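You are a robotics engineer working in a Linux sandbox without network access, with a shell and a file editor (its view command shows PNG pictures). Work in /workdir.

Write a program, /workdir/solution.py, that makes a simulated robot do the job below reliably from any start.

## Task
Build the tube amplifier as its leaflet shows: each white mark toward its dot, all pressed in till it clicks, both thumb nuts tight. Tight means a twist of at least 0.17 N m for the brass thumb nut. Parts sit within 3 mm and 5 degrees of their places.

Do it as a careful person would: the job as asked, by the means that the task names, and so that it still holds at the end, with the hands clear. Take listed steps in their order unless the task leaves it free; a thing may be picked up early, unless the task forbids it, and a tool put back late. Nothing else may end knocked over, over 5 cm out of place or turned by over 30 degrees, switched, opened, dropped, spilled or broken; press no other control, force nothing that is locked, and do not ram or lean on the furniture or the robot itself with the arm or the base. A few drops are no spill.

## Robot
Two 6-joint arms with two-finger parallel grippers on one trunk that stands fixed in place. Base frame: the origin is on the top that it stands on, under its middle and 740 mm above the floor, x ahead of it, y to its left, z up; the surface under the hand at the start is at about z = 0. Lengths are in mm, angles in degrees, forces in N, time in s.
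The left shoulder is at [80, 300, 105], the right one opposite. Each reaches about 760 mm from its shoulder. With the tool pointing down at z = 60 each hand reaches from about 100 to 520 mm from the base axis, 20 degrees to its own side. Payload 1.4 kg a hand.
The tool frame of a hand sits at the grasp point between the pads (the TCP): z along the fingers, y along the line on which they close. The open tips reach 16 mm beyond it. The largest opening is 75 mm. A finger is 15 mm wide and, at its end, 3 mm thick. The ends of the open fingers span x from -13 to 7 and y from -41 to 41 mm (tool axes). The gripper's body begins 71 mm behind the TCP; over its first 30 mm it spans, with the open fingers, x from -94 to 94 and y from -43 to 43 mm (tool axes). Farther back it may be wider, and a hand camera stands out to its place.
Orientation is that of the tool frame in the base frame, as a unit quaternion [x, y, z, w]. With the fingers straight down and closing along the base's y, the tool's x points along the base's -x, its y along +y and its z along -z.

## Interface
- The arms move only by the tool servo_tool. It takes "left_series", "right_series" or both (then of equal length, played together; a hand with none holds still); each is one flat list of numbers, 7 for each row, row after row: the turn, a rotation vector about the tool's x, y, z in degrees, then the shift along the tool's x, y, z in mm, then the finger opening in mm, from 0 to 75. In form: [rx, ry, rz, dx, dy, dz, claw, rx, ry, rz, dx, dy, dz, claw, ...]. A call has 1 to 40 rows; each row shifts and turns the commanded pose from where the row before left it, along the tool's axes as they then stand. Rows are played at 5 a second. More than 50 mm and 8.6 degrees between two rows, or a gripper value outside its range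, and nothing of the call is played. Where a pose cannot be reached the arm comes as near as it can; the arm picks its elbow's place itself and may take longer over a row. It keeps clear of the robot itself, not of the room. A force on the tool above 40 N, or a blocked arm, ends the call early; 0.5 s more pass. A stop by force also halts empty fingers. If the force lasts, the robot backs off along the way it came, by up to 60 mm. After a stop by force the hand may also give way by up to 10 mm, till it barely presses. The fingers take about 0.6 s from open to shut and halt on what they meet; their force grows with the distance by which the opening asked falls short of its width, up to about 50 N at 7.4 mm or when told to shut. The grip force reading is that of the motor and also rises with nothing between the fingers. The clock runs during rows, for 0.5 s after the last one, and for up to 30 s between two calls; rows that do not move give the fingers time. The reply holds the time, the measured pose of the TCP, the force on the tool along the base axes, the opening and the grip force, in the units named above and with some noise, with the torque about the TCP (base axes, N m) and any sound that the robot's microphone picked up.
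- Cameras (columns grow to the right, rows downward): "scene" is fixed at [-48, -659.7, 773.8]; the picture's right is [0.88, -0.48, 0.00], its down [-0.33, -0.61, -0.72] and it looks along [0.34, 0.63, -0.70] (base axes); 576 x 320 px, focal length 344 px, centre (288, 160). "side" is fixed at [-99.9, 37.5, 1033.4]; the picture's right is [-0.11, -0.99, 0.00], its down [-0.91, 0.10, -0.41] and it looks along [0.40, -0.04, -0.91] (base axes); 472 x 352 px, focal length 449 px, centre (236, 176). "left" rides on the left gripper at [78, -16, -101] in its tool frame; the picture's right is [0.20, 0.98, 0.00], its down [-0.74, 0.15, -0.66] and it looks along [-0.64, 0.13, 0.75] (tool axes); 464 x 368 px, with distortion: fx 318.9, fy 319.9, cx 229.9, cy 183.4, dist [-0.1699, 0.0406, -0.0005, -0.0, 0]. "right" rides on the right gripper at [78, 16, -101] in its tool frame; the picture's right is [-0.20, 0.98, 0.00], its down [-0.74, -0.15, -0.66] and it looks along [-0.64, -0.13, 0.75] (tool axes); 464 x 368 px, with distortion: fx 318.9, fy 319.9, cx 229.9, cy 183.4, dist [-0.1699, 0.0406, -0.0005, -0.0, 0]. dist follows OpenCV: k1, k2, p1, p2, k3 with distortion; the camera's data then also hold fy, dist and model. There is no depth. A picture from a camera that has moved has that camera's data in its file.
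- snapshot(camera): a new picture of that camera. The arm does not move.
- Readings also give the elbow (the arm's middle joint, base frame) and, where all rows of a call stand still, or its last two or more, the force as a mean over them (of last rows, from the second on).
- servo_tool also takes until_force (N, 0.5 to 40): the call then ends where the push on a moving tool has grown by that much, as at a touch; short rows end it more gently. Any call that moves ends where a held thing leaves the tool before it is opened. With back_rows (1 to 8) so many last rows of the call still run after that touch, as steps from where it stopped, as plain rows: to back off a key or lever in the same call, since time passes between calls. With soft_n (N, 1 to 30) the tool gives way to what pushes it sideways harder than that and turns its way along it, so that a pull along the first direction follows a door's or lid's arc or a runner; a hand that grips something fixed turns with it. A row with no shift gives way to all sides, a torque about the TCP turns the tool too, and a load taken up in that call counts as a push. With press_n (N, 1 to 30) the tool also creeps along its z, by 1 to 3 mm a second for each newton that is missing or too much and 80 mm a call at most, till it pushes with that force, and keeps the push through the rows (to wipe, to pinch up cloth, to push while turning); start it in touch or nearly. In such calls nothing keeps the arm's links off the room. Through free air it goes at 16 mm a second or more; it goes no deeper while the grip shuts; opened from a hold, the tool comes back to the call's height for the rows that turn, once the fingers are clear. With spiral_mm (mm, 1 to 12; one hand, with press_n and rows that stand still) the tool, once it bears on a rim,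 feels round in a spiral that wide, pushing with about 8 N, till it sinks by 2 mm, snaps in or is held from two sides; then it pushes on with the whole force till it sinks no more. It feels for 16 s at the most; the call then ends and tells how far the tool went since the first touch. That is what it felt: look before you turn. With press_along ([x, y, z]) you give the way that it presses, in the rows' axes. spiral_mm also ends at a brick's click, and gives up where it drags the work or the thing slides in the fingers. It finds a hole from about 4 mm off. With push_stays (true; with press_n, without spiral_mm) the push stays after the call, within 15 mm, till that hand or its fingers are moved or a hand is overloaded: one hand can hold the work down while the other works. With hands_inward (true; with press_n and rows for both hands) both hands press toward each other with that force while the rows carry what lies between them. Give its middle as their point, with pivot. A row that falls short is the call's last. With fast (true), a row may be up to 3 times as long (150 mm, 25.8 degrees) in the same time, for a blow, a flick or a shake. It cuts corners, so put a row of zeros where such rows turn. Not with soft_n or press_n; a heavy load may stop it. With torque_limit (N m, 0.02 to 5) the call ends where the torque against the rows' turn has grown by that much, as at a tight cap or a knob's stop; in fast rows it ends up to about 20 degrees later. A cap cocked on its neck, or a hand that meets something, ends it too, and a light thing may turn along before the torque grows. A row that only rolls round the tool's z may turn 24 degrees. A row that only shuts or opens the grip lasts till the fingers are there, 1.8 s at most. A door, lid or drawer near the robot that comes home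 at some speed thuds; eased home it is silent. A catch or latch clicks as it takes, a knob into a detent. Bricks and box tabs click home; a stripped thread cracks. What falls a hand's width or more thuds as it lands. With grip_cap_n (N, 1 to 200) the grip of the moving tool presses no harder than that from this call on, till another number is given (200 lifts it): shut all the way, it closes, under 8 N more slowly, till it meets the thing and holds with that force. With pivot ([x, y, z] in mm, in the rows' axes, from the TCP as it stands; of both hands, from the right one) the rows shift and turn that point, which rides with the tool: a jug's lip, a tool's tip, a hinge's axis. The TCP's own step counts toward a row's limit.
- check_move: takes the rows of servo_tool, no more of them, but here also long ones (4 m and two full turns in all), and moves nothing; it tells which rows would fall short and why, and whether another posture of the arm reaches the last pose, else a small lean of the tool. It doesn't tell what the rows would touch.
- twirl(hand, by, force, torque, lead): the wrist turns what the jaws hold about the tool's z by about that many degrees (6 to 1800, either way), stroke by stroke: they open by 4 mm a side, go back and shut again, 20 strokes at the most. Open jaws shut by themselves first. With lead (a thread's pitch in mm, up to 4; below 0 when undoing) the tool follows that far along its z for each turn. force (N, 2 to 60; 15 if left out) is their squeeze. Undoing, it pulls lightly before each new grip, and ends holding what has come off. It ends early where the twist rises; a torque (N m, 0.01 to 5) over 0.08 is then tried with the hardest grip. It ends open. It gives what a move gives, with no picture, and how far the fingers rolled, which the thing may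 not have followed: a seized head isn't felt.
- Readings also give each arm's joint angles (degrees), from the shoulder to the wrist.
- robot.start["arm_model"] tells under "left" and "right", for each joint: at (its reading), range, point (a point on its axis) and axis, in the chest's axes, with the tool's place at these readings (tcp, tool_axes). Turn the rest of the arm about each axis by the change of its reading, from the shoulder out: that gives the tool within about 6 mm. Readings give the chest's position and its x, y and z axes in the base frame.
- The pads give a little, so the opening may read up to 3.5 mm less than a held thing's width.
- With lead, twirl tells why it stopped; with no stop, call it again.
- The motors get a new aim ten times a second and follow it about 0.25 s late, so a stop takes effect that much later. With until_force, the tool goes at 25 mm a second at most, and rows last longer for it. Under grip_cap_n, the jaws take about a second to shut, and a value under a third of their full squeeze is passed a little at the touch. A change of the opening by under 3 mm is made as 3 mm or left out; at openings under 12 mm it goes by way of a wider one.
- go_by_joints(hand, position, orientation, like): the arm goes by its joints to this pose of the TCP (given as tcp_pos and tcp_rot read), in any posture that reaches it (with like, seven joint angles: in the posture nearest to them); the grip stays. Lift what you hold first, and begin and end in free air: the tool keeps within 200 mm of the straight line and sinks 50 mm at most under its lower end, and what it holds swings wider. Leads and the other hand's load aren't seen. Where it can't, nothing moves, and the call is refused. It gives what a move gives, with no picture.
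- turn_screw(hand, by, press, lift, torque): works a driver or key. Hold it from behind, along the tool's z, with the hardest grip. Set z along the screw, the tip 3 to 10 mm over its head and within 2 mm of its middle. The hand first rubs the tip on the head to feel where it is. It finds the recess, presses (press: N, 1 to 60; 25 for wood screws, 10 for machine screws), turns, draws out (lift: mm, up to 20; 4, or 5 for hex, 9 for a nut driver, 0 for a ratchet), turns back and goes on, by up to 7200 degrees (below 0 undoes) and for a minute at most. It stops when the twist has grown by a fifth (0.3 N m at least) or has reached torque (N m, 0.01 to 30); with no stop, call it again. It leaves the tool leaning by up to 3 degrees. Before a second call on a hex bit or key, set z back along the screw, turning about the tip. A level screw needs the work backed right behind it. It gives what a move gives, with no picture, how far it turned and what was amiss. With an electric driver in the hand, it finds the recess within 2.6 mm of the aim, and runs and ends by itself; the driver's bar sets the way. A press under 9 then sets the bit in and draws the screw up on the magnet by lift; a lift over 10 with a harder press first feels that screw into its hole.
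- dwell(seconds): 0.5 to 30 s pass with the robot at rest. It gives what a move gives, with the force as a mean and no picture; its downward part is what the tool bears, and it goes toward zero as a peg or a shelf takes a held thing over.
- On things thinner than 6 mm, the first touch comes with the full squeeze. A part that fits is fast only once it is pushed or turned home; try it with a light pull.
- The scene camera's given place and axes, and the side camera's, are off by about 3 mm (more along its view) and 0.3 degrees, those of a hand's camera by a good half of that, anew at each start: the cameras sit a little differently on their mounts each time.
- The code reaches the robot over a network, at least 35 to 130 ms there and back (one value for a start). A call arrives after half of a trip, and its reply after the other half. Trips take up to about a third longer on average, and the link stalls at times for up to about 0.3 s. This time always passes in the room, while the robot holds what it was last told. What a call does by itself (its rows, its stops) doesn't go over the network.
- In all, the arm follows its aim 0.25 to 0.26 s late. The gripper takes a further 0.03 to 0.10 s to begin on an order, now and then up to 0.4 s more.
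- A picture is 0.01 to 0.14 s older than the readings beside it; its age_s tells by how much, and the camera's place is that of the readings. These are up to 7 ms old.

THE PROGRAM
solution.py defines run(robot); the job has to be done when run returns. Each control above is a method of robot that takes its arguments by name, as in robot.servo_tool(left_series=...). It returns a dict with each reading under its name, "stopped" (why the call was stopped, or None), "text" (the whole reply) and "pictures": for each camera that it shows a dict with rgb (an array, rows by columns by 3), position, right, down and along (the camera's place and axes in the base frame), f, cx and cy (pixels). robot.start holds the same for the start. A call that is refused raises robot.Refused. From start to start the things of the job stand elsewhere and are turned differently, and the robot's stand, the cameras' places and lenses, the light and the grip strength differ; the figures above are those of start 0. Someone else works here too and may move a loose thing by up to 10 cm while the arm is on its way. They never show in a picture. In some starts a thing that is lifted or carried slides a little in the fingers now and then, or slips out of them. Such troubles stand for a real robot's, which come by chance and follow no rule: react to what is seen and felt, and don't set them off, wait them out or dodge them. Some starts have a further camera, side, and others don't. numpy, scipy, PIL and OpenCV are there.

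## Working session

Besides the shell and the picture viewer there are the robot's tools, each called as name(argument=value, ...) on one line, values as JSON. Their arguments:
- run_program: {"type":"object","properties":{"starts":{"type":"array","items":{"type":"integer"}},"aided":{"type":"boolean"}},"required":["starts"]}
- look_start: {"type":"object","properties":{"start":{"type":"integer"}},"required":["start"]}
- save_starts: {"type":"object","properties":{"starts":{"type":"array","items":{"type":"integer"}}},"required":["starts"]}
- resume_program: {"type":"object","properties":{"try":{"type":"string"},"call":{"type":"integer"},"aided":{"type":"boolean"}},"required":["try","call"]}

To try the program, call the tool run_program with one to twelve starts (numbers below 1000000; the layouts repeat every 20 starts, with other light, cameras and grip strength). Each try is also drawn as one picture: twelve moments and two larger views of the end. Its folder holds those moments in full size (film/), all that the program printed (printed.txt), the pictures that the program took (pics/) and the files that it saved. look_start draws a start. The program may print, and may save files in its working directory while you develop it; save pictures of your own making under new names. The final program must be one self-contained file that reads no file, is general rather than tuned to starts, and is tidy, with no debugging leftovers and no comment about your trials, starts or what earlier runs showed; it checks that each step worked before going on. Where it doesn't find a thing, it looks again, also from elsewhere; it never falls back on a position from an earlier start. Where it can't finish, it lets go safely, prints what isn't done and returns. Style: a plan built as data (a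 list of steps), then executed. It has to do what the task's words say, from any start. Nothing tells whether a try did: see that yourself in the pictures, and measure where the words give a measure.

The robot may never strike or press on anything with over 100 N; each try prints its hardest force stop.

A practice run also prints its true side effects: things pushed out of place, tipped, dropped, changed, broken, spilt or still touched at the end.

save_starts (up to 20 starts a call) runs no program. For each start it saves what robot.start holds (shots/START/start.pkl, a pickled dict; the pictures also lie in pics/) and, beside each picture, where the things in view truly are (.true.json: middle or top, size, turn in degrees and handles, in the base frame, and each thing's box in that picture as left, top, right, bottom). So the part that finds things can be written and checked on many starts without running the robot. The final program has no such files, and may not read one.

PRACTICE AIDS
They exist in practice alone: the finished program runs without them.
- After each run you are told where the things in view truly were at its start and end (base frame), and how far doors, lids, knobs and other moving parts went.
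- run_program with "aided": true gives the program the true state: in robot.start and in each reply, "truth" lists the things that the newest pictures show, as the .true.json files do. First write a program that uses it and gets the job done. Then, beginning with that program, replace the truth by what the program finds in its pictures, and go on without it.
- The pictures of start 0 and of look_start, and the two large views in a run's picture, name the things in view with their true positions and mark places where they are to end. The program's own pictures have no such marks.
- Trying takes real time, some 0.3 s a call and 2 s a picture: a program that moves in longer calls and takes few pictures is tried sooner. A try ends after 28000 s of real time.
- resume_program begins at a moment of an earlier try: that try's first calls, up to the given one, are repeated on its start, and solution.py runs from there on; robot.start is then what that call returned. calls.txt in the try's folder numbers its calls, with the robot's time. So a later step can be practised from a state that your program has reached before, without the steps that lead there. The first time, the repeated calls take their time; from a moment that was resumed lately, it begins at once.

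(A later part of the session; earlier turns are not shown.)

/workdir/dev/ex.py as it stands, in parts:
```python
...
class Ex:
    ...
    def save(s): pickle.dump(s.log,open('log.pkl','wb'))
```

```bash
cd /workdir; cat src/g_bench.py; ls runs/056_start309/pics | grep png | tail -70 | tr '\n' ' '
```

```text
# ---------------------------------------------------------------- what is on the bench

# Places in the chassis' frame (y to the arm's own side), yaws and leans of calibrating looks.
CALIBRATING_LOOKS = [((-95, 20, 110), 0, 10), ((-55, 10, 105), -50, 14), ((-30, 20, 110), 20, 20),
                     ((-115, 100, 90), -30, 4), ((-125, 200, 130), -45, 10),
                     ((-60, 245, 110), -65, 18)]
# Places in the chassis' frame at which the arms look for parts, with the headings of these looks,
# and further ones for lost parts.
SURVEY_SPOTS = [(-30, 340, 0), (-10, 330, -35), (-10, 250, -35), (-50, 260, 0), (-140, 220, 0),
                (-150, 40, 0)]
FURTHER_SPOTS = [(-250, 90, 0), (-210, 190, -20), (0, 80, 0), (60, 430, 20)]


class Bench:
    """The arms, and what is known of the chassis and the parts."""

    def __init__(self, robot):
        self.link = Link(robot)
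        self.arms = {hand: Arm(self.link, hand) for hand in HANDS}
        self.chassis, self.parts = None, []
        # The parts as they were first seen, and those that have since gone astray.
        self.layout, self.missed = [], []
        self.doubted = False
        self.asides = itertools.cycle((0, 30, -20, 15, -40, 50))

    def on_chassis(self, x, y, z=0.0):
        return self.chassis @ upright((x, y, z))

    def from_chassis(self, place):
        return carry(inverse(self.chassis), place)

    def standing(self, *ignored):
        held = [arm.part for arm in self.arms.values()]
        return [part for part in self.parts if part not in ignored and part not in held]

    def loose(self, kind):
        """The parts of a kind that are not fitted, from right to left."""
        return sorted((part for part in self.parts if part.kind is kind and not part.fitted),
                      key=lambda part: self.from_chassis(part.place)[1])

    def beneath(self, pose):
        return [part for part in self.standing()
                if np.linalg.norm((part.place - pose[:3, 3])[:2]) < 12]

    def lacking(self, kind):
        return KIT[kind] - sum(part.kind is kind for part in self.parts)

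    def things(self, *ignored):
        """The robot, the chassis, the stand behind it and the parts, as obstacles."""
        spot = self.on_chassis
        astray = any(part.place[2] > DECK_Z - 4 and not part.fitted for part in ignored)
        blocks = [block(frame((-170, 0, 0)), 500, half=(200, 150)), block(np.eye(4), 70, 55),
                  *(block(frame(arm.base), 110, 50) for arm in self.arms.values()),
                  block(spot(-2, 0), DECK_Z + (-1 if astray else 4), half=(97, 173)),
                  block(spot(400, 0), 500, half=(210, 2000))]
        for places, radius, top in ((SOCKETS, SOCKET_R, SOCKET_Z), (COLLARS, COLLAR_R, COLLAR_Z),
                                    (SHAFTS, SHAFT_R, SHAFT_Z), (POSTS, POST_R, POST_Z),
                                    (POSTS, STUD_R, STUD_Z)):
            blocks += [block(spot(*place), DECK_Z + top, radius) for place in places]
        rests = [block(part.pose @ frame((0, y, 0)), BAR.stands, half=(30, 4))
                 for part in self.layout if part.kind is BAR for y in (-100, 100)]
        return blocks + rests + [part.block for part in self.standing(*ignored)]

    def racks(self):
        holes = [part.place for part in self.layout if part.kind.racked]
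        holes = self.from_chassis(np.reshape(holes, (-1, 3)))
        sides = [holes[holes[:, 1] * side > 0, :2] for side in (-1, 1)]
        return [block(self.on_chassis(*(side.min(0) + side.max(0)) / 2), RACK_Z,
                      half=np.ptp(side, axis=0) / 2 + 31) for side in sides if len(side)]

    def supports(self):
        """The table, the mat and the racks."""
        return [block(np.eye(4), 0.0, half=(2000, 2000)),
                block(self.on_chassis(-43, 0), MAT_Z, half=(149, 420))] + self.racks()

    def ground(self, places):
        """The points that lie beneath places, on the supports or on the chassis' sockets."""
        deck = block(self.on_chassis(-2, 0), DECK_Z + 8, half=(95, 171))
        aside, top = beside(places, self.supports() + [deck])
        return np.c_[places[:, :2], ((aside <= 0) * top).max(0)]

    def blocks(self, *ignored):
        """All that a hand has to keep clear of on its way, also the parts not found yet."""
        unseen = [kind.stands + kind.height + 5 for kind in filter(self.lacking, KINDS)]
        floor = block(np.eye(4), max(unseen, default=MAT_Z), half=(2000, 2000))
        return self.things(*ignored) + self.racks() + [floor]

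    def pillars(self, *ignored):
        """All that may hide something."""
        solids = [((0, y), 92, 0, DECK_Z - 2) for y in (-78, -26, 26, 78)]
        solids += [((x, y), 30, 0, DECK_Z - 2) for x in (-64, 60) for y in (-140, 140)]
        solids += [(post, POST_R - 1, DECK_Z, DECK_Z + POST_Z) for post in POSTS]
        return ([(*self.on_chassis(*place)[:2, 3], *size) for place, *size in solids]
                + [part.pillar for part in self.standing(*ignored)])

    def travel(self, arm, goal, *ignored):
        """Takes a hand, with what it holds, to a pose by a free way."""
        if goal is None:
            raise Trouble("a place is out of the %s arm's reach" % arm.name)
        arm.move(*route(arm, goal, hand_and_load(arm), self.blocks(*ignored)), rest=1)
        if arm.lag > 15:
            say('NOTE astray', arm.name, gap(arm.reading, arm.aim), arm.read('contact_force'))
            if np.linalg.norm(arm.read("contact_force")) > 14:
                raise Stopped("something is in the %s hand's way" % arm.name)
            arm.aim = arm.reading
            arm.move(goal, rest=1)

    def draw_back(self, arm, rise):
        """Lifts a hand, leaning it more where it has to, or by less where it can't."""
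        pose = arm.pose
        places = [pose[:3, 3] + UP * rise * share for share in (1.0, 0.7, 0.4, 0.2)]
        up = within_reach(arm, places, yaw_of(pose), lean_of(pose), (5.0, 2.0))
        if up is not None:
            arm.move(up, step=8, rest=1)

    def park(self, arm):
        if not arm.parked and self.chassis is not None:
            self.travel(arm, within_reach(arm, [arm.rest], 0, 12))

    def give_room(self, arm):
        for other in self.arms.values():
            if other is not arm:
                self.park(other)

    def arm_at(self, place):
        return self.arms["left" if self.from_chassis(place)[1] > 0 else "right"]

    def outlook(self, arm, point, heading, distance):
        """A free pose from which the camera sees a point, from about this heading and distance."""
        blocks, points, choices = self.blocks(), hand_points(arm, arm.OPEN), []
        for aside, lean, further, lower in itertools.product(
                range(-90, 91, 15), range(0, 33, 8), (-30, 0, 30, 60, 100), (-8, 0, 7)):
            sight = turn([0, lower - 25, 0]) @ [0, 0.08 * arm.side, 1] * (distance + further)
            pose = tool_pose((0, 0, 0), heading + aside, lean)
            pose = shifted(pose, point - carry(pose, arm.lens[:3, 3] + sight))
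            cost = abs(aside) + abs(further) / 2 + lean / 2 + 3 * abs(lower)
            choices.append((cost, len(choices), pose))
        return next((pose for _, _, pose in sorted(choices) if arm.chain.reaches(pose, 4.0)
                     and room_for(arm, pose, points, blocks) > 18), None)

    def looks(self, arm, points, aside=0.0):
        """Views of those points that an arm can find a place to look at."""
        self.give_room(arm)
        for point in points:
            pose = self.outlook(arm, point, yaw_of(self.chassis) + aside, 250)
            if pose is not None:
                arm.claw = arm.OPEN
                self.travel(arm, pose)
                yield arm.look()

    def first_sight(self, arm):
        """Looks round from high up till the chassis shows."""
        for y, yaw in ((50, -10), (150, -25), (-40, 0), (220, 0), (100, 15)):
            pose = within_reach(arm, [(245, arm.side * y, 220)], arm.side * yaw, 12)
            if pose is not None:
                arm.move(pose, rest=1)
                view = arm.look()
                fit = find_chassis(view)
                if fit:
                    return view, inverse(view.pose) @ fit.pose
        raise Trouble("the chassis is not to be seen")

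    def calibrate(self):
        """Finds the chassis, and learns from it how each arm's readings err."""
        for arm in self.arms.values():
            if self.chassis is None:
                way = (within_reach(arm, [place], 0, lean)
                       for place, lean in ((arm.pose[:3, 3] + (-25, 0, 50), 8), (arm.rest, 12)))
                arm.move(*(pose for pose in way if pose is not None))
            self.park(arm)
        sightings = []
        for arm in self.arms.values():
            sightings.append(self.first_sight(arm))
            for (x, y, z), yaw, lean in CALIBRATING_LOOKS:
                self.chassis, _ = calibrate(self.arms, sightings)
                pose = within_reach(arm, [self.on_chassis(x, arm.side * y, z)[:3, 3]],
                                    yaw_of(self.chassis) + arm.side * yaw, lean)
                if pose is None:
                    continue
                self.travel(arm, pose)
                view = arm.look()
                fit = find_chassis(view) or track_chassis(view, self.chassis, 3.0)
                if fit:
                    sightings.append((view, inverse(view.pose) @ fit.pose))
            self.park(arm)
        self.chassis, agreeing = calibrate(self.arms, sightings)
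        say(self.chassis[:3, 3], yaw_of(self.chassis), agreeing, *[a.chain.errors for a in self.arms.values()])
        if min(map(agreeing.count, HANDS)) < 4:
            raise Trouble("the views of the chassis do not agree")

    def follow_chassis(self):
        """Looks for the chassis anew, and takes it and all that is fitted to be where it shows."""
        for arm in self.arms.values():
            for view in self.looks(arm, [self.on_chassis(-30, 20 * arm.side)[:3, 3]]):
                fit = track_chassis(view, self.chassis, 2.0, self.pillars()) or find_chassis(view)
                if fit:
                    moved = upright([*fit.pose[:2, 3], DECK_Z], yaw_of(fit.pose))
                    say('NOTE chassis', gap(self.chassis, moved))
                    for part in self.parts:
                        if part.fitted:
                            part.pose = moved @ inverse(self.chassis) @ part.pose
                    self.chassis = moved
                    return

    def is_free(self, part):
        """Whether a part could be here, given all else that is known."""
        kind, middle = part.kind, part.middle[None]
        underside = middle[0, 2] - (kind.girth if part.lying else kind.height / 2)
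        (aside, top), ground = beside(middle, self.things(part)), self.ground(middle)[0, 2]
        sunk = not part.lying and underside < min(ground, kind.stands) - 5
        return (not sunk and underside < ground + 32
                and not ((aside < 0.6 * kind.girth) & (top > underside + 8)).any())

    def standing_in(self, views, kind, level, near, spread):
        """The parts of a kind, other than the known ones, that these views show on a level."""
        seen, known = [], [part.pillar for part in self.standing() if part.kind is kind]
        for view in views:
            centre = view.at_height(view.centre * [1, 0.65], level) if near is None else near
            reach = 240 if near is None else 130
            found = search(view, kind, np.r_[centre[:2], level], reach, self.pillars())
            seen += [part for part in found if self.is_free(part)
                     and not hidden(view.eye, 1.3 * part.middle - 0.3 * view.eye, known)]
        return [replace(part, merit=sum(other.merit - 0.45 for other in seen
                                        if np.linalg.norm(other.place - part.place) < spread))
                for part in apart(seen)]

    def lying_in(self, views, kind, near):
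        """The parts of a kind that these views show lying."""
        places = carry(self.chassis, grid((-330, 175), (-540, 540), (0, 0), spacing=2.5))
        if near is not None:
            places = places[np.linalg.norm((places - near)[:, :2], axis=1) < 200]
        return filter(self.is_free, search_fallen(views, kind, self.ground(places), self.pillars()))

    def look_closely(self, part):
        """A fallen part as close looks from three sides have it; None if it does not show."""
        kind, pillars = part.kind, self.pillars(part)
        along = part.heading - yaw_of(self.chassis) if part.lying and not part.overturned else 0
        views = [view for aside in (0, 50, -50) for view in self.looks(
            self.arm_at(part.middle), [part.middle], wrap(2 * (along + aside)) / 2)]
        floor = self.ground(part.middle + grid((-25, 25), (-25, 25), (0, 0), spacing=2.5))
        seen = [confirm_fallen(views, guess, pillars) for guess in (part, part.reversed)]
        seen += search_fallen(views, kind, floor, pillars)[:1]
        say('NOTE fallen', kind.name, len(views), [(other.middle.round().tolist(), round(bearing(other.pose[:3, 2])), round(tilt_of(other.pose)), round(float(other.merit), 2)) for other in [part] + seen])
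        seen = max(seen, key=lambda other: other.merit)
        if seen.merit <= 0.17 * len(views) or not (seen.lying or kind.solids):
            return None
        if part.lying and not seen.lying:
            x, y, z = self.ground(seen.middle[None])[0]
            return Part(kind, upright((x, y, min(z, DECK_Z))))
        return seen if seen.lying else part

    def take_stock(self, views, kind, anyhow, near=None):
        """Adds the lacking parts of a kind that these views show as laid out, or else anyhow.

        A squat part looks much the same when it is upside down, so it gets a close look.
        """
        found = [replace(part, merit=part.merit - 0.1 * (level != kind.stands))
                 for level in (kind.levels if anyhow else [kind.stands])
                 for part in self.standing_in(views, kind, level, near, 4 if anyhow else 7)]
        if anyhow and kind is not BAR:
            found += [replace(part, merit=part.merit - 0.35)
                      for part in self.lying_in(views, kind, near)]
        found = sorted(apart(found), key=lambda part: -part.merit - 0.35 * part.lying)
        say('  stock', kind.name, [(part.middle.round().tolist(), round(tilt_of(part.pose)), round(float(part.merit), 2)) for part in found[:4]])
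        for part in found[:self.lacking(kind) + 3]:
            if self.lacking(kind) and part.merit > (-0.34 if part.lying else 0.2):
                doubtful = part.lying or anyhow and kind.solids
                self.parts += filter(None, [self.look_closely(part) if doubtful else part])

    def survey(self, rounds=3):
        """Looks over the bench, from one side after the other, while any part is lacking."""
        for _ in range(rounds):
            if not any(map(self.lacking, KINDS)):
                break
            aside, again, views = next(self.asides), bool(self.parts), []
            for arm in self.arms.values():
                for x, y, heading in SURVEY_SPOTS + FURTHER_SPOTS * again:
                    spot = self.on_chassis(x, arm.side * y, -30)[:3, 3]
                    views += self.looks(arm, [spot], arm.side * (heading + aside))
            for kind in filter(self.lacking, KINDS):
                self.take_stock(views, kind, again)
            say('NOTE survey', aside, [kind.name for kind in filter(self.lacking, KINDS)])
        if not self.layout:
            self.layout = [replace(part) for part in self.parts
                           if abs(part.place[2] - part.kind.stands) < 6 and not part.lying]
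            for part in self.parts:
                part.rank = self.loose(part.kind).index(part)

    def miss(self, part):
        """Notes that a part is not where it was."""
        self.parts.remove(part)
        self.missed.append(part)

    def gather(self):
        """Looks for the parts that have gone astray: round where they were, then everywhere."""
        while self.missed:
            part, views = self.missed[-1], []
            for shift, aside in (((0, 0), 25), ((-50, 0), -25), ((30, 60), 0), ((30, -60), 0)):
                if self.lacking(part.kind):
                    point = np.r_[part.place[:2] + shift, RACK_Z]
                    views += self.looks(self.arm_at(part.place), [point], aside)
                    if len(views) > 1:
                        self.take_stock(views, part.kind, True, part.place)
            say('NOTE gathered', part.kind.name, part.place, self.lacking(part.kind), self.parts[-1].place)
            self.missed.pop()
        self.survey(1)


556_left.png 558_left.png 562_left.png 595_right.png 597_right.png 602_right.png 605_right.png 609_right.png 627_left.png 629_left.png 634_left.png 636_left.png 640_left.png 659_left.png 660_right.png 662_left.png 663_right.png 672_left.png 673_right.png 677_left.png 678_right.png 680_left.png 681_right.png 683_left.png 684_right.png 698_left.png 699_right.png 702_left.png 703_right.png 706_right.png 708_right.png 713_right.png 716_right.png 719_right.png 721_right.png 723_right.png 725_right.png 727_right.png 729_right.png 731_right.png 733_right.png 735_right.png 737_right.png 740_right.png 742_right.png 744_right.png 746_right.png 748_right.png 750_right.png 752_right.png 754_right.png 756_right.png 758_right.png 760_right.png 763_right.png 765_right.png 767_right.png 769_right.png 771_right.png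 773_right.png 775_right.png 777_right.png 779_right.png 781_right.png 783_right.png 786_right.png 788_right.png 790_right.png 792_right.png 794_right.png 
```

```bash
cd /workdir; python3 - <<'E'
from PIL import Image, ImageDraw
fs=['706','708','713','716','719','721','723','725','727']
W,H=464,368
im=Image.new('RGB',(W*3,H*3))
for i,f in enumerate(fs):
    a=Image.open(f'runs/056_start309/pics/{f}_right.png').convert('RGB')
    ImageDraw.Draw(a).text((4,4),f,fill=(255,255,0))
    im.paste(a,(W*(i%3),H*(i//3)))
im.save('v/a.png')
E
ls runs/056_start309; sed -n 700,730p runs/056_start309/calls.txt | cut -c1-200
```

```text
calls.txt
film
film.png
pics
printed.txt
solution.py
700 1095.2 s snapshot
701 1098.5 s servo_tool
702 1098.6 s snapshot
703 1103.6 s servo_tool
704 1103.7 s snapshot
705 1111.7 s servo_tool
706 1111.8 s snapshot
707 1115.1 s servo_tool
708 1115.2 s snapshot
709 1120.2 s servo_tool
710 1120.3 s snapshot
711 1128.2 s servo_tool
712 1128.3 s snapshot
713 1131.6 s servo_tool
714 1131.7 s snapshot
715 1136.7 s servo_tool
716 1136.8 s snapshot
717 1145.4 s servo_tool
718 1145.5 s snapshot
719 1148.8 s servo_tool
720 1148.9 s snapshot
721 1153.9 s servo_tool
722 1154.0 s snapshot
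723 1162.1 s servo_tool
724 1162.2 s snapshot
725 1165.5 s servo_tool
726 1165.6 s snapshot
727 1170.6 s servo_tool
728 1170.7 s snapshot
729 1178.8 s servo_tool
730 1178.9 s snapshot
```

View /workdir/v/a.png

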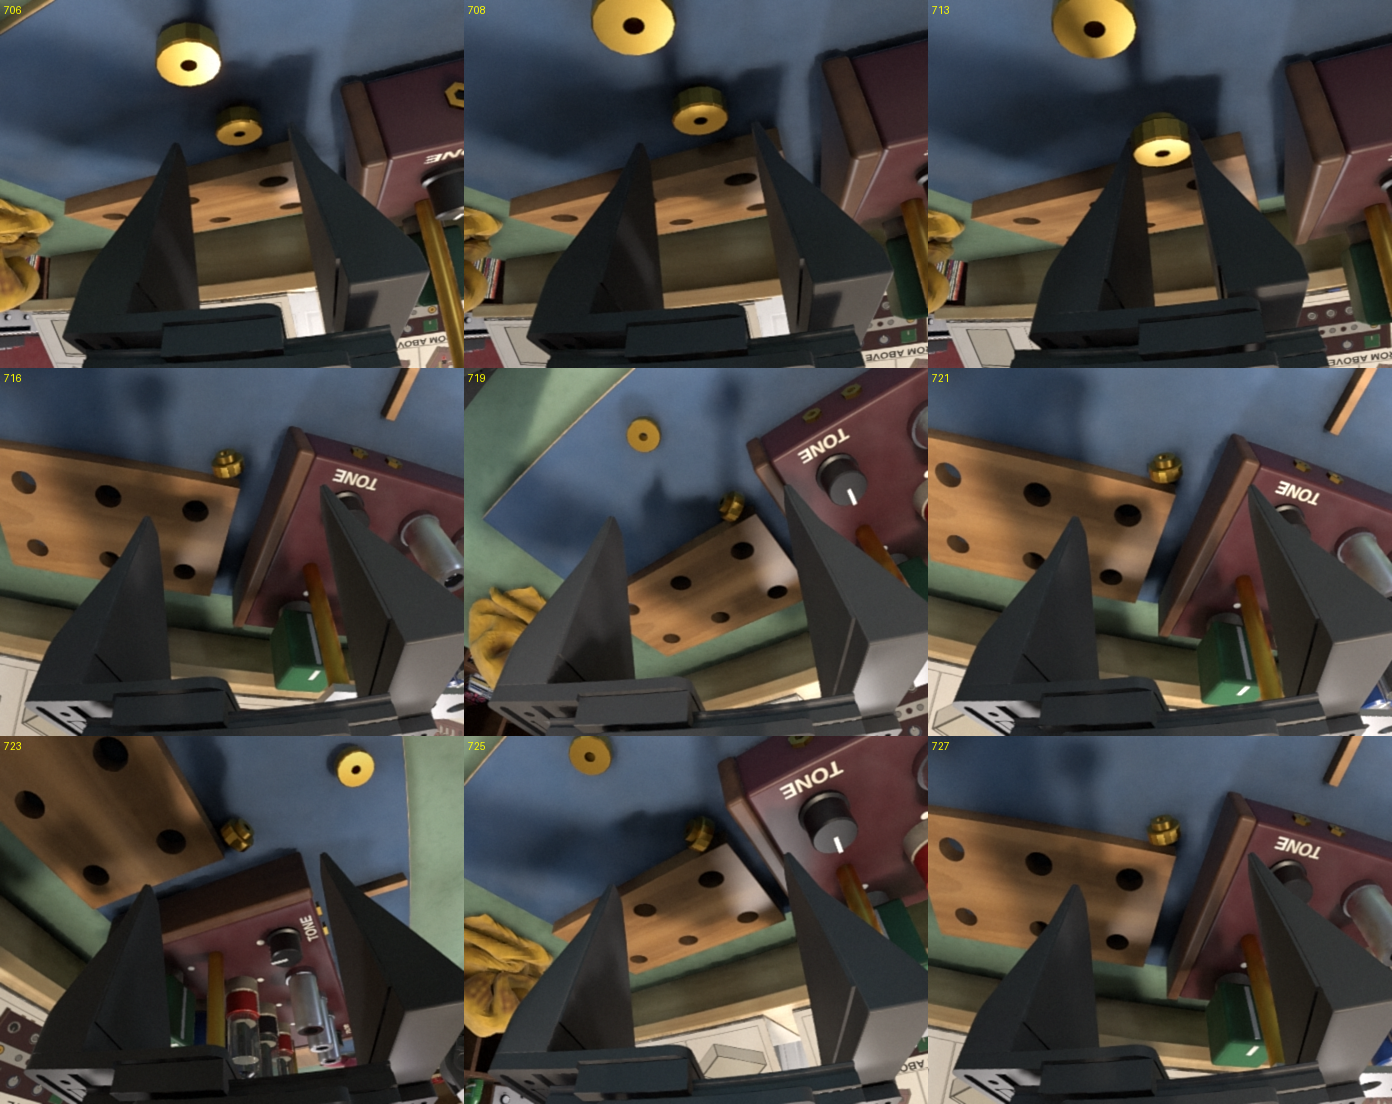

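```bash
cd /workdir; ls runs/056_start304/pics | grep png | sed -n 40,150p | tr '\n' ' '; echo; cat dev/dv.py | head -120; cat runs/056_start309/pics/716_right.json
```

```text
1010_right.png 1012_right.png 1014_right.png 1016_right.png 1018_right.png 1020_right.png 1022_right.png 1025_right.png 1027_right.png 1029_right.png 1031_right.png 1033_right.png 1035_right.png 1037_right.png 1040_right.png 1042_right.png 1044_right.png 1046_right.png 117_right.png 119_right.png 127_right.png 129_right.png 132_right.png 157_right.png 159_right.png 166_right.png 169_right.png 172_right.png 174_right.png 177_right.png 179_right.png 182_right.png 184_right.png 186_right.png 189_right.png 191_right.png 197_right.png 199_right.png 202_right.png 205_right.png 207_right.png 213_right.png 215_right.png 218_right.png 221_right.png 223_right.png 229_right.png 231_right.png 233_right.png 236_right.png 238_right.png 244_right.png 246_right.png 248_right.png 251_right.png 253_right.png 259_right.png 261_right.png 263_right.png 266_right.png 268_right.png 276_right.png 278_right.png 280_right.png 283_right.png 285_right.png 291_right.png 293_right.png 295_right.png 298_right.png 302_right.png 304_right.png 306_right.png 308_right.png 310_right.png 313_right.png 315_right.png 320_right.png 325_right.png 327_right.png 330_right.png 332_right.png 334_right.png 336_right.png 338_right.png 340_right.png 343_right.png 345_right.png 350_right.png 352_right.png 369_right.png 371_right.png 374_right.png 376_right.png 380_right.png 382_right.png 384_right.png 386_right.png 388_right.png 391_right.png 393_right.png 395_right.png 397_right.png 399_right.png 404_right.png 406_right.png 424_right.png 426_right.png 429_left.png 431_left.png 436_left.png 
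import pickle, glob, sys, time
from lib import *
import lib; lib.say=lambda *a:None
np.set_printoptions(suppress=True,linewidth=220,precision=2)
PIC=dict(f=318.9,fy=319.9,cx=229.9,cy=183.4,dist=[-0.1699,0.0406,-0.0005,0,0],right=[1,0,0],down=[0,1,0],along=[0,0,1],position=[0,0,0])
def rundir(n): return sorted(glob.glob('/workdir/runs/%03d_start%s'%(n if isinstance(n,tuple) else (int(n),'*'))))[0]
def pk(n,f): return pickle.load(open(rundir(n)+'/'+f+'.pkl','rb'))
def mkview(l):
    v=View(dict(PIC,rgb=l['rgb'] if l['rgb'].ndim==3 else cv2.imdecode(l['rgb'],1)))
    for k in('n','hand','joints','opening','reading','mount','pose','truth','notes'): setattr(v,k,l[k])
    return v
def load(n): return {l['n']:mkview(l) for l in pickle.load(open(rundir(n)+'/log.pkl','rb'))}
def big(v,s=2): return cv2.resize(np.ascontiguousarray(v.rgb[::-1,::-1,::-1]),None,fx=s,fy=s,interpolation=cv2.INTER_CUBIC)
def dots(im,px,col=(0,255,255),r=1):
    s=im.shape[1]/464
    for u in px: cv2.circle(im,(int(((463.5-u[0])*s-.5)*16),int(((367.5-u[1])*s-.5)*16)),int(16*r),col,-1,cv2.LINE_AA,4)
    return im
def label(im,t): cv2.putText(im,str(t),(3,14),0,.5,(0,255,255),1); return im
def sheet(ims,cols,out='/workdir/v/a.png'):
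    H=max(i.shape[0] for i in ims); W=max(i.shape[1] for i in ims)
    ims=[cv2.copyMakeBorder(i,0,H-i.shape[0],0,W-i.shape[1],0) for i in ims]
    while len(ims)%cols: ims.append(ims[0]*0)
    cv2.imwrite(out,np.vstack([np.hstack(ims[r:r+cols]) for r in range(0,len(ims),cols)]))
class FakeRobot:
    Refused=KeyError
    def __init__(s,n=0): s.start=pickle.load(open(f'/workdir/shots/{n}/start.pkl','rb'))
def shape_fit(items, outline, p0, free=None, reaches=(4,3,2,1.5,1.5), pose_spread=None, prior=None, verbose=True):
    """items: list of [view, pose, group]; outline(p, eye) -> Nx6 in thing frame; p0 dict. pose_spread: 6 sigmas per group (None = fixed)."""
    from scipy.optimize import least_squares
    p=dict(p0); free=list(free or p0); groups=sorted({it[2] for it in items}) if pose_spread is not None else []
    x=np.r_[[p[k] for k in free],np.zeros(6*len(groups))]; x0=x.copy()
    def unpack(x): return dict(p,**dict(zip(free,x))),{g:x[len(free)+6*i:len(free)+6*i+6] for i,g in enumerate(groups)}
    def shape(q,d,it):
        P=nudged(it[1],d[it[2]]) if groups else it[1]
        s=outline(q,carry(inverse(P),it[0].eye)); return carry(P,s[:,:3]),s[:,3:]@P[:3,:3].T
    for reach in reaches:
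        q,d=unpack(x); obs=[]
        for it in items:
            v=it[0]; pts,tan=shape(q,d,it); seen=v.shows(v.pixels(pts))
            if len(it)>3: seen&=~hidden(v.eye,pts,it[3])
            f,nrm,st=v.edges(pts,tan,reach); obs.append((f,nrm,np.clip(st-.3,0,1)*seen,pts))
        def res(x,raw=False):
            q,d=unpack(x); out=[]
            for it,(f,nrm,w,p0_) in zip(items,obs):
                pts=shape(q,d,it)[0]
                if len(pts)!=len(f): pts=p0_
                m=((it[0].pixels(pts)-f)*nrm).sum(1); c=.25*reach; out.append(m if raw else np.sign(m)*c*np.sqrt(np.log1p((m/c)**2)*w))
            if raw: return out
            pr=[(x[i]-x0[i])/(prior or {}).get(k,5) for i,k in enumerate(free)]
            return np.concatenate(out+[np.array(pr)*.3]+[d[g]/pose_spread*.3 for g in groups])
        r=least_squares(res,x,x_scale='jac',max_nfev=12); x=r.x
    q,d=unpack(x); raw=res(x,True); good=[(abs(m)<1)&(o[2]>.2) for m,o in zip(raw,obs)]
    cov=np.linalg.pinv(r.jac.T@r.jac)*.09
    if verbose: print({k:(round(float(q[k]),2),round(float(np.sqrt(cov[i,i])),2)) for i,k in enumerate(free)},'rms %.2f'%np.sqrt(np.mean(np.concatenate([m[g] for m,g in zip(raw,good)])**2)),'good %.2f'%(sum(g.sum() for g in good)/sum(len(g) for g in good)))
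    return q,d,[shape(q,d,it)[0] for it in items],good
def crop(v,pts,good=None,size=300,pad=1.25,txt=None):
    px=v.pixels(pts); c=(px.min(0)+px.max(0))/2; h=max(12,(px.max(0)-px.min(0)).max()*pad/2); s=size/2/h
    M=np.array([[-s,0,size/2+s*c[0]],[0,-s,size/2+s*c[1]]]); im=cv2.warpAffine(np.ascontiguousarray(v.rgb[...,::-1]),M,(size,size),flags=cv2.INTER_CUBIC)
    for i,u in enumerate(px@M[:,:2].T+M[:,2]):
        if good is not False: cv2.circle(im,(int(u[0]*16),int(u[1]*16)),20,(0,255,0) if good is None or good[i] else (255,0,255),-1,cv2.LINE_AA,4)
    return label(im,v.n if txt is None else txt)
def N(c,r,n,mid=0,half=180):
    t=np.radians(mid+half*(2*(np.arange(n)+.5)/n-1)); x,y=np.cos(t),np.sin(t); return np.c_[c[0]+r*x,c[1]+r*y,c[2]+0*t,-y,x,0*t]
def NR(e,c,r,n,half=80): return N(c,r,n,bearing(e[:2]-np.array(c[:2])),half)
def FR(e,c,r,n,half=80): return N(c,r,n,bearing(e[:2]-np.array(c[:2]))+180,half)
def L(a,b,n):
    a,b=np.array(a,float),np.array(b,float); return np.c_[a+(b-a)*((np.arange(n)+.5)/n)[:,None],np.tile((b-a)/np.linalg.norm(b-a),(n,1))]
def FL(e,c,r,lo,hi,n):
    c=np.array(c[:2],float); t=e[:2]-c; h=np.degrees(np.arccos(min(1,r/np.linalg.norm(t)))); S=[np.r_[c,0]+turn(UP*(bearing(t)+s*h))[:,0]*r for s in(-1,1)]
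    return np.vstack([L(s+UP*lo,s+UP*hi,n) for s in S])
def chassis_views(run,ns=None,covered=()):
    V=load(run); C=pickle.load(open(rundir(run)+'/cal.pkl','rb'))[0]; out=[]
    for n,v in V.items():
        if ns and n not in ns: continue
        f=find_chassis(v) if n<28 else fit_outline(v,C,lambda e:chassis_outline(e,covered),[2,2,1.5,.4,.4,.5],(8,5,3,2),(),(DOTS,white_dots(v)))
        if f and f.count>50: out.append([v,f.pose,n])
    return out
NOM={TRANSFORMER:[(420,348,17),(420,-333,22)],CAPACITOR:[(420,273,3),(420,-408,8)],POWER_TUBE:[(420,198,-11),(420,-258,-6)],RECTIFIER:[(345,-258,27)],SMALL_TUBE:[(345,198,0),(345,273,0),(345,-333,0)],SHIELD:[(265,273,0),(265,198,0),(265,-333,0)],KNOB:[(265,348,-25),(265,-408,-20)],NUT:[(265,-258,0),(205,-258,0)]}
def nominal(C): return [Part(k,C@upright([x-357,y+30,k.stands[0]-61],w)) for k,l in NOM.items() for x,y,w in l]
def survey(st,run=19):
    V=load((run,st)); B=Bench(FakeRobot(st)); C,E=pk((run,st),'cal2'); B.chassis=C
    for h,a in B.arms.items(): a.chain.errors=E[h]
    for v in V.values(): B.arms[v.hand].place(v)
    return B,V
KN={k.name:k for k in KINDS}
def held_view(v,size=420,pad=1.5,draw=True):
    k=KN[v.notes['held']]; f=fit_held(v,k,v.notes['hold']); return crop(v,carry(f.pose,k.outline(carry(inverse(f.pose),v.eye))[:,:3]),None if draw else False,size,pad)
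def bench_at(v,st=2,_c={}):
    if st not in _c: _c[st]=Builder(FakeRobot(st),[])
    B=_c[st]; B.chassis=v.notes['chassis']; B.parts=[Part(KN[k],p,fitted=f) for k,p,f in v.notes['parts'] if k in KN]
    B.missed=[]
    for a in B.arms.values(): a.part=a.hold=None
    return B
def rel(v,slots):
    """held part and chassis from one picture -> offset of the part from its nearest slot"""
    B=bench_at(v); k=KN[v.notes['held']]; a=B.arms[v.hand]; a.part=Part(k,np.eye(4)); a.hold=v.notes['hold']
    f=fit_held(v,k,a.hold); S=B.sight_chassis(v); C=S@B.chassis
    s=min((s for s in slots if s.kind is k),key=lambda s:np.linalg.norm(carry(C,[*s.place,0])[:2]-f.place[:2]))
    return s,gap(upright([*s.place,s.seat]),inverse(C)@f.pose),gap(upright([*s.place,s.seat]),inverse(C)@v.tool@a.hold),f.merit,gap(B.chassis,C)
def inhand(v):
    return mkview(dict(n=v.n,hand=v.hand,joints=v.joints,opening=v.opening,reading=v.reading,mount=v.mount,pose=v.mount.copy(),truth=None,notes=v.notes,rgb=v.rgb))
def seen_chassis(v):
    B=bench_at(v)
    if v.notes['held'] in KN: a=B.arms[v.hand]; a.part=Part(KN[v.notes['held']],np.eye(4)); a.hold=v.notes['hold']
    return B,B.sight_chassis(v)@B.chassis

def seated(kind,z,VV,SLOTS,cap=30,far=330):
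    I=[]
    for v in VV:
        B=bench_at(v); C=None
        for s in SLOTS:
            if s.kind is not kind: continue
            P=B.chassis@upright([*s.place,z]); ps=[q for q in B.beneath(P) if q.fitted and q.kind is kind]
            if not ps: continue
            pil=B.pillars(ps[0])+([Part(KN[v.notes['held']],v.tool@v.notes['hold']).pillar] if v.notes['held'] else [])
            pts=carry(P,np.vstack([N((0,0,z_),kind.radius*.8,8) for z_ in(5,kind.height/2,kind.height)])[:,:3])
            if (v.shows(v.pixels(pts))&~hidden(v.eye,pts,pil)).mean()>.7 and np.linalg.norm(v.eye-P[:3,3])<far and abs(wrap(bearing(carry(inverse(P),v.eye))-180))<55:
                B,C=seen_chassis(v)
                if not np.allclose(C,B.chassis): I.append([v,C@upright([*s.place,z]),s.place,pil])
    return I[::max(1,len(I)//cap)]
{"position": [172.8, -245.9, 247.8], "right": [-0.215, 0.9759, 0.0371], "down": [0.6842, 0.1234, 0.7188], "along": [0.6969, 0.1799, -0.6942], "f": 318.9, "cx": 229.9, "cy": 183.4, "fy": 319.9, "dist": [-0.1699, 0.0406, -0.0005, -0.0, 0], "model": "radial", "age_s": 0.104}
```

```bash
cd /workdir; cat src/e_parts.py src/f_space.py
```

```text
# ---------------------------------------------------------------- the parts

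@dataclass(frozen=True, eq=False)
class Kind:
    """A part's shape, from the middle of its body's bottom, turned as it sits on the chassis."""
    name: str
    radius: float
    height: float
    width: float                    # the grip's opening when it is held
    grip: float                     # the height at which it is held
    stands: float = MAT_Z           # the height at which it is laid out
    spigot: float = 0.0             # how far it goes on below its body
    sunk: float = 0.0               # up to what height it is hidden unless it is held
    square: bool = False
    length: float = 0.0             # of a flat bar, how far it runs along y to either side
    holes: tuple = ()               # y, radius
    walls: tuple = ()               # radius, low, high
    rims: tuple = ()                # radius, height: edges that show on the near side
    rings: tuple = ()               # radius, height: edges that show all round
    stripe: tuple = ()              # the white mark on its wall: x, low, high
    pointer: tuple = ()             # the white mark on its top: from x, to x, half width
    paints: tuple = ()              # colour, radius, height
    hue: str = "grey"               # the colour of its middle, from any side
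    pins: tuple = ()                # the radius of their circle, low, high
    vent: float = 0.0               # the radius of a hole in its top
    solids: tuple = ()              # of a squat part, the cylinders that it is made of
    falls: tuple = (90,)            # the tilts at which it comes to lie
    any_way: bool = False           # whether it may be seen from below, too

    @property
    def marked(self):
        return bool(self.stripe or self.pointer)

    def lifted(self):
        """The same kind with nothing of it hidden."""
        return replace(self, sunk=0.0)

    def plain(self):
        """The same kind in any colour, as glare or shade may make it."""
        return replace(self, paints=())

    def fallen(self):
        """The same kind lying about, with its mark anywhere."""
        return replace(self.lifted, stripe=(), pointer=(), any_way=True,
                       paints=tuple(paint for paint in self.paints if paint[2] < self.height - 3))

    @property
    def racked(self):
        return bool(self.spigot or self.sunk)

    @property
    def girth(self):
        """How high its axis is when it lies on its side."""
        return self.width / 2 if self.square else self.radius

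    @property
    def depth(self):
        """How deep it stands in its rack."""
        return RACK_Z - self.stands + self.spigot if self.racked else 0.0

    @property
    def levels(self):
        """The heights at which it may come to stand."""
        grounds = (0.0, MAT_Z, RACK_Z, DECK_Z, DECK_Z + SOCKET_Z)
        return sorted({self.stands, *(ground + self.spigot for ground in grounds)})

    def resting(self, tilt):
        """How high its middle is when it lies at a tilt."""
        sine, cosine = np.sin(np.radians(tilt)), np.cos(np.radians(tilt))
        return max(radius * sine + (self.height / 2 - end) * cosine
                   for radius, *ends in self.solids or [(self.girth, 3, self.height - 3)]
                   for end in ends)

    def solid_edges(self, eye, spacing):
        """What the eye sees of its cylinders and their bore."""
        shapes = [flanks(eye, np.zeros(2), *solid, spacing) for solid in self.solids]
        shapes += [arc(UP * end, radius, spacing=spacing) for radius, *ends in self.solids
                   for end in ends if radius == self.radius or end in (0, self.height)]
        shapes += [arc(UP * z, radius, spacing=spacing) for radius, z in self.rings if radius < 5]
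        shape = np.vstack(shapes)
        cores = [(0, 0, radius - 0.3, low + 0.1, high - 0.1) for radius, low, high in self.solids]
        return shape[~hidden(eye, shape[:, :3], cores)]

    def body(self, eye, spacing=3.0):
        if self.solids and self.any_way:
            return self.solid_edges(eye, 0.7 * spacing)
        axis = np.zeros(2)
        shapes = [flanks(eye, axis, *wall, 1.3 * spacing) for wall in self.walls]
        shapes += [near_rim(eye, UP * z, radius, 180 if z < 1 and eye[2] < -radius else 75, spacing)
                   for radius, z in self.rims]
        shapes += [arc(UP * z, radius, spacing=spacing) if eye[2] > z or not self.any_way
                   else near_rim(eye, UP * z, radius, 75, spacing)
                   for radius, z in self.rings if eye[2] > z or radius > 0.6 * self.radius]
        if self.square:
            shapes.append(box_edges(eye, self.width / 2 + 0.2, self.height, 1.3 * spacing))
        if self.length:
            corners = [(x * self.radius, y * self.length, self.height)
                       for x, y in ((1, 1), (-1, 1), (-1, -1), (1, -1), (1, 1))]
            shapes += [stroke(start, end, spacing * (2.5 if start[0] == end[0] else 1))
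                       for start, end in zip(corners, corners[1:])]
            shapes += [arc((0, y, self.height), radius, spacing=spacing * radius / 6)
                       for y, radius in self.holes]
        shape = np.vstack(shapes)
        return shape[shape[:, 2] >= self.sunk]

    def pin_edges(self, eye):
        """What the eye can see of its pins."""
        radius, low, high = self.pins
        feet = near_rim(eye, np.zeros(3), radius, 90, radius / 2.5)[:, :3]
        shape = np.vstack([stroke(foot + UP * low, foot + UP * high, 1.6) for foot in feet])
        return shape[~hidden(eye, shape[:, :3], [(0, 0, self.girth, high + 1, self.height)])]

    def outline(self, eye):
        shapes = [self.body(eye)]
        if self.stripe and eye[0] < 2 * self.stripe[0] - 0.4 * abs(eye[1]):
            x, low, high = self.stripe
            shapes += [stroke((x, y, low + 1.5), (x, y, high - 1.5)) for y in (-2.2, 2.2)]
            shapes += [stroke((x, -1, z), (x, 1, z), 1.0) for z in (low, high)]
        if self.pointer:
            (start, end, half), z = self.pointer, self.height + 0.3
            shapes += [stroke((start + 1, y, z), (end - 1, y, z), 2.0) for y in (-half, half)]
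            shapes += [stroke((x, -0.5, z), (x, 0.5, z)) for x in (start, end)]
        return np.vstack(shapes)

    def hull(self):
        """Points on its surface."""
        rings = [arc(UP * z, self.radius, spacing=8)[:, :3]
                 for z in np.linspace(0, self.height, int(self.height / 12) + 2)]
        return np.vstack(rings + [-UP * self.spigot])


def box_edges(eye, half, height, spacing, rounding=5.0):
    """The silhouette of a square box with rounded edges."""
    core = np.array([half, half, height / 2]) - rounding
    shapes = []
    for first, second, along in (np.roll(np.eye(3), shift, 0) for shift in range(3)):
        for one, other in itertools.product((first, -first), (second, -second)):
            middle = UP * height / 2 + (one + other) * core
            facing = (eye - middle) @ one - rounding, (eye - middle) @ other - rounding
            if facing[0] * facing[1] < 0:
                middle += rounding * unit(abs(facing[1]) * one + abs(facing[0]) * other)
                shapes.append(stroke(middle - along * core, middle + along * core, spacing))
    return np.vstack(shapes)


IN_RACK = dict(stands=RACK_Z, spigot=13.5, pins=(8.7, -10, -1.5), falls=(90, 50, 32))
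TRANSFORMER = Kind("transformer", 29.0, 58.7, 45.8, 37.0, **IN_RACK, square=True,
                   stripe=(-23.3, 5.4, 54.8), pointer=(-19.5, -4.0, 2.1),
                   paints=(("green", 21, 35), ("green", 12, 57)), hue="green")
CAPACITOR = Kind("capacitor", 17.5, 62.6, 33.8, 39.0, **IN_RACK, walls=((17.35, 5, 56),),
                 rims=((16.4, 0.95),), rings=((13.2, 62.1),), stripe=(-18.25, 1.8, 60.7),
                 pointer=(-17.9, -4.2, 2.1),
                 paints=(("blue", 17, 20), ("blue", 17, 45), ("grey", 8, 62)), hue="blue")
POWER_TUBE = Kind("power tube", 16.3, 80.0, 28.8, 52.0, **IN_RACK,
                  walls=((15.9, 3, 17), (14.9, 30, 62)),
                  rims=((15.9, 0.5), (12.25, 29.3), (12.25, 64.3), (11.1, 76.9)),
                  stripe=(-16.4, 1.1, 22.4), paints=(("red", 16, 8), ("red", 16, 17)))
RECTIFIER = Kind("rectifier tube", 16.3, 92.0, 28.8, 54.0, **IN_RACK,
                 walls=((15.9, 3, 17), (14.9, 30, 73)),
                 rims=((15.9, 0.5), (12.25, 29.3), (12.25, 76.3), (11.1, 88.9)),
                 stripe=(-16.4, 1.1, 22.4), paints=(("dark", 16, 8), ("dark", 16, 17)))
SMALL_TUBE = Kind("small tube", 10.5, 56.0, 19.3, 36.0, sunk=19.0, walls=((10.55, 9, 45),),
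                  rims=((9.55, 6.8), (8.7, 11.5), (8.75, 45.6), (7.35, 53.8)),
                  rings=((7.35, 53.8),), paints=(("slate", 3, 34),), pins=(6.0, 0.5, 5.5))
SHIELD = Kind("shield", 13.9, 53.2, 26.9, 33.0, walls=((13.75, 4, 48),), rims=((14.05, 0.3),),
              rings=((12.07, 53.2), (6.73, 53.2)), paints=(("grey", 9.5, 53), ("dark", 2, 53)),
              vent=6.73)
KNOB = Kind("knob", 15.0, 22.1, 25.1, 16.0, walls=((13.0, 8, 18),), rims=((15.0, 0),),
            rings=((11.9, 22.1),), pointer=(0.0, 13.6, 1.35), paints=(("black", 13, 10),),
            hue="black", solids=((15.0, 0, 2.5), (12.8, 2.5, 22.1)), falls=(97, 180))
NUT = Kind("thumb nut", 12.7, 15.2, 24.0, 13.5, rims=((12.65, 6.1),),
           rings=((12.0, 15.2), (3.0, 15.2)), paints=(("brass", 8, 15.2), ("brass", 9, 11)),
           hue="brass", solids=((7.5, 0, 6.1), (12.7, 6.1, 15.2)), falls=(90, 51, 180))
BAR = Kind("guard bar", 20.0, 5.0, 39.8, 2.5, stands=21.0, length=142.25,
           holes=((0, 8.8), (32.5, 8.8), (-32.5, 8.8), (65, 8.8), (-65, 8.8),
                  (125, 3.8), (-125, 3.8)))
# How many the kit has of each, the most distinct first.
KIT = {BAR: 1, TRANSFORMER: 2, CAPACITOR: 2, POWER_TUBE: 2, RECTIFIER: 1, NUT: 2, KNOB: 2,
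       SHIELD: 3, SMALL_TUBE: 3}
KINDS = tuple(KIT)


@dataclass(eq=False)
class Part:
    kind: Kind
    pose: np.ndarray
    merit: float = 0.0
    turned: bool = False            # whether its mark has been seen
    fitted: bool = False
    rank: int = None                # its place among its kind, from the right, as first seen
    misfits: tuple = ()             # the slots in which it has not clicked

    @property
    def place(self):
        return self.pose[:3, 3]

    @property
    def middle(self):
        return carry(self.pose, UP * self.kind.height / 2)

    @property
    def lying(self):
        return tilt_of(self.pose) > 20

    @property
    def heading(self):
        """Where its top has fallen to when it is lying."""
        return yaw_of(self.pose)

    @property
    def overturned(self):
        return tilt_of(self.pose) > 150

    @property
    def tumbled(self):
        """Whether it is squat and lies, so that the fingers can pinch it any way round."""
        return self.lying and bool(self.kind.solids)

    @property
    def model(self):
        """The kind whose outline it shows."""
        return self.kind.fallen if self.lying else self.kind

    @property
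    def reversed(self):
        """The same lying part, end for end."""
        pose = toppled(self.kind, self.middle, self.heading + 180, 180 - tilt_of(self.pose))
        return Part(self.kind, pose)

    def spun(self, angle):
        """Its pose when it is turned about the upright through its middle."""
        return upright(self.middle, angle) @ frame(-self.middle) @ self.pose

    @property
    def top(self):
        return self.middle[2] + (self.kind.resting(180 - tilt_of(self.pose)) if self.lying
                                 else self.kind.height / 2)

    @property
    def overhang(self):
        """How far it rises above the fingers that hold it."""
        return self.top - carry(self.pose, UP * self.kind.grip)[2]

    @property
    def pillar(self):
        return (*self.middle[:2], self.kind.radius, 2 * self.middle[2] - self.top, self.top)

    @property
    def block(self):
        kind = self.kind
        if not self.lying:
            return block(self.pose, self.top, kind.radius, (0, kind.length))
        half = (kind.height + kind.spigot) / 2
        middle = upright(carry(self.pose, UP * (kind.height - half)), self.heading)
        return block(middle, self.top, 5.0, (half - 5, kind.girth - 5))

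    def fills(self, opening):
        """Whether a grip with this opening may be holding it."""
        if self.tumbled:
            return self.kind.height - 4 < opening < 2.4 * self.kind.radius
        return abs(opening - self.kind.width) <= 3

    def resembles(self, other):
        return np.hypot(np.linalg.norm(self.middle - other.middle) / 9,
                        np.linalg.norm(self.pose[:3, 2] - other.pose[:3, 2]) / 0.4) < 1


def toppled(kind, middle, heading, tilt=90.0):
    """The pose of a part whose top has fallen toward a heading."""
    return frame(middle, turn(UP * heading) @ turn([0, tilt, 0])) @ frame(-UP * kind.height / 2)


# ---------------------------------------------------------------- room to move

def grid(*spans, spacing=10.0):
    """The points of a box that is given by its spans."""
    ticks = [np.linspace(low, high, int(np.ceil((high - low) / spacing)) + 1)
             for low, high in spans]
    return np.stack(np.meshgrid(*ticks), -1).reshape(-1, len(spans))


@functools.lru_cache(maxsize=64)
def hand_points(arm, opening):
    """Points on the outside of a hand, in its tool frame."""
    points = [grid((-94, 7), (-50, 50), (-63, -63)),
              grid((-94, 7), (-43, 43), (-100, -100), spacing=20),
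              grid((7, 64), (-25, 25), (-85, -85)), arm.lens[:3, 3] + grid(*[(-16, 16)] * 3)]
    for z in np.linspace(16, -62, 12):
        back = np.interp(z, [-62, 16], [-90, -3])
        thickness = np.interp(z, [-62, -40, -20, 0, 16], [35, 20, 12, 6, 3])
        points += [grid((back, 7), (y, y), (z, z), spacing=8)
                   for side in (-1, 1) for y in side * (opening / 2 + np.array([0, thickness]))]
    return np.vstack(points)


def hand_and_load(arm):
    """Points on a hand as it is now, and on what it holds."""
    points = hand_points(arm, round(max(arm.opening, arm.claw)))
    return np.vstack([points, carry(arm.hold, arm.part.kind.hull())]) if arm.part else points


def block(pose, top, radius=0.0, half=(0.0, 0.0)):
    """An upright obstacle: a rectangle, grown by a radius, from the floor to its top."""
    return (*pose[:2, 3], *pose[:2, 0], *half, radius, top)


def beside(points, blocks):
    """How far each point is from each block when seen from above, and the blocks' tops."""
    x, y, cosine, sine, half_x, half_y, radius, top = np.array(blocks).T[:, :, None]
    x, y = points[:, 0] - x, points[:, 1] - y
    return np.hypot(np.maximum(np.abs(x * cosine + y * sine) - half_x, 0),
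                    np.maximum(np.abs(y * cosine - x * sine) - half_y, 0)) - radius, top


def clearance(points, blocks):
    """How near the points come to the blocks; below zero within one."""
    aside, top = beside(points, blocks)
    above = points[:, 2] - top
    outside = np.hypot(np.maximum(aside, 0), np.maximum(above, 0))
    inside = np.minimum(np.maximum(aside, above), above / 4)
    return float(np.where(outside > 0, outside, inside).min())


def room_for(arm, pose, points, blocks):
    """How near a hand's points, and the thick links behind them, come to the blocks at a pose."""
    joints = arm.chain.solve(pose)
    links = np.inf if joints is None else clearance(arm.chain.forward(joints)[2][2:], blocks) - 60
    return min(links, clearance(carry(pose, points), blocks))


def within_reach(arm, places, yaw, lean, margins=(5.0,)):
    """At the first of the places that the arm reaches well, the pose that leans least; or None."""
    leans = np.arange(lean, max(60, lean + 7), 3)
    for margin, place, more in itertools.product(margins, places, leans):
        pose = tool_pose(place, yaw, more)
        if arm.chain.reaches(pose, margin):
            return pose
    return None


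def stations(arm, start, goal):
    """Poses by way of which a hand may get from start to goal."""
    found = []
    for pose, back, rise in itertools.product((start, goal), (0, 50, 110), (0, 35, 70, 110, 150)):
        place = pose[:3, 3] + UP * rise - turn(UP * yaw_of(pose))[:, 0] * back
        if (back or rise) and place[2] < 275:
            found.append(within_reach(arm, [place], yaw_of(pose), lean_of(pose)))
    for y, z in itertools.product(np.arange(-100, 301, 100) * arm.side, (170, 240)):
        place = np.array([250.0, y, z])
        found.append(within_reach(arm, [place], bearing(place - arm.base) / 2, 12))
    return [pose for pose in found if pose is not None]


def route(arm, goal, points, blocks):
    """The poses of a short way to the goal on which the points keep clear of the blocks."""
    start = arm.pose
    least = min(4.0, *(room_for(arm, pose, points, blocks) - 1.5 for pose in (start, goal)))
    nodes = [start, goal] + stations(arm, start, goal)
    places = np.array([carry(node, [(0, 0, 0), (80, 0, -100)]).ravel() for node in nodes])
    costs = np.linalg.norm(places[:, None] - places, axis=2) + 15.0

    def hazard(first, second):
        total = 0.0
        for pose in between(first, second, 12.0, 5.0)[::-1]:
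            room, lowest = room_for(arm, pose, points, blocks), carry(pose, points)[:, 2].min()
            far = np.linalg.norm(gap(start, pose)) > 25
            if room < least or far and not arm.chain.reaches(pose, 1.5):
                return np.inf
            total += 0.5 * max(0.0, 25.0 - room) ** 2 + 0.5 * max(0.0, 75.0 - lowest)
        return total

    checked = set()
    while True:
        lengths, previous = dijkstra(costs, indices=0, return_predecessors=True)
        if not np.isfinite(lengths[1]):
            raise Trouble("the %s hand finds no free way" % arm.name)
        way = [1]
        while way[0]:
            way.insert(0, previous[way[0]])
        legs = [leg for leg in zip(way, way[1:]) if leg not in checked]
        if not legs:
            return [nodes[index] for index in way[1:]]
        for first, second in legs:
            costs[first, second] += hazard(nodes[first], nodes[second])
        checked.update(legs)
```

```bash
cd /workdir; cat > dev/ms.py <<'E'
import sys, glob
from PIL import Image, ImageDraw
d=sys.argv[1]; fs=sys.argv[2:]
W,H=464,368; C=3 if len(fs)<=9 else 4
im=Image.new('RGB',(W*C,H*((len(fs)+C-1)//C)))
for i,f in enumerate(fs):
    a=Image.open(glob.glob(f'runs/{d}/pics/{int(f):03d}_*.png')[0]).convert('RGB').rotate(180)
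    ImageDraw.Draw(a).text((4,4),f,fill=(255,255,0))
    im.paste(a,(W*(i%C),H*(i//C)))
im.save('v/a.png')
E
python3 dev/ms.py 056_start304 159 166 169 172 174 177 179 184 189 191 298 302
```

```text
(no output)
```

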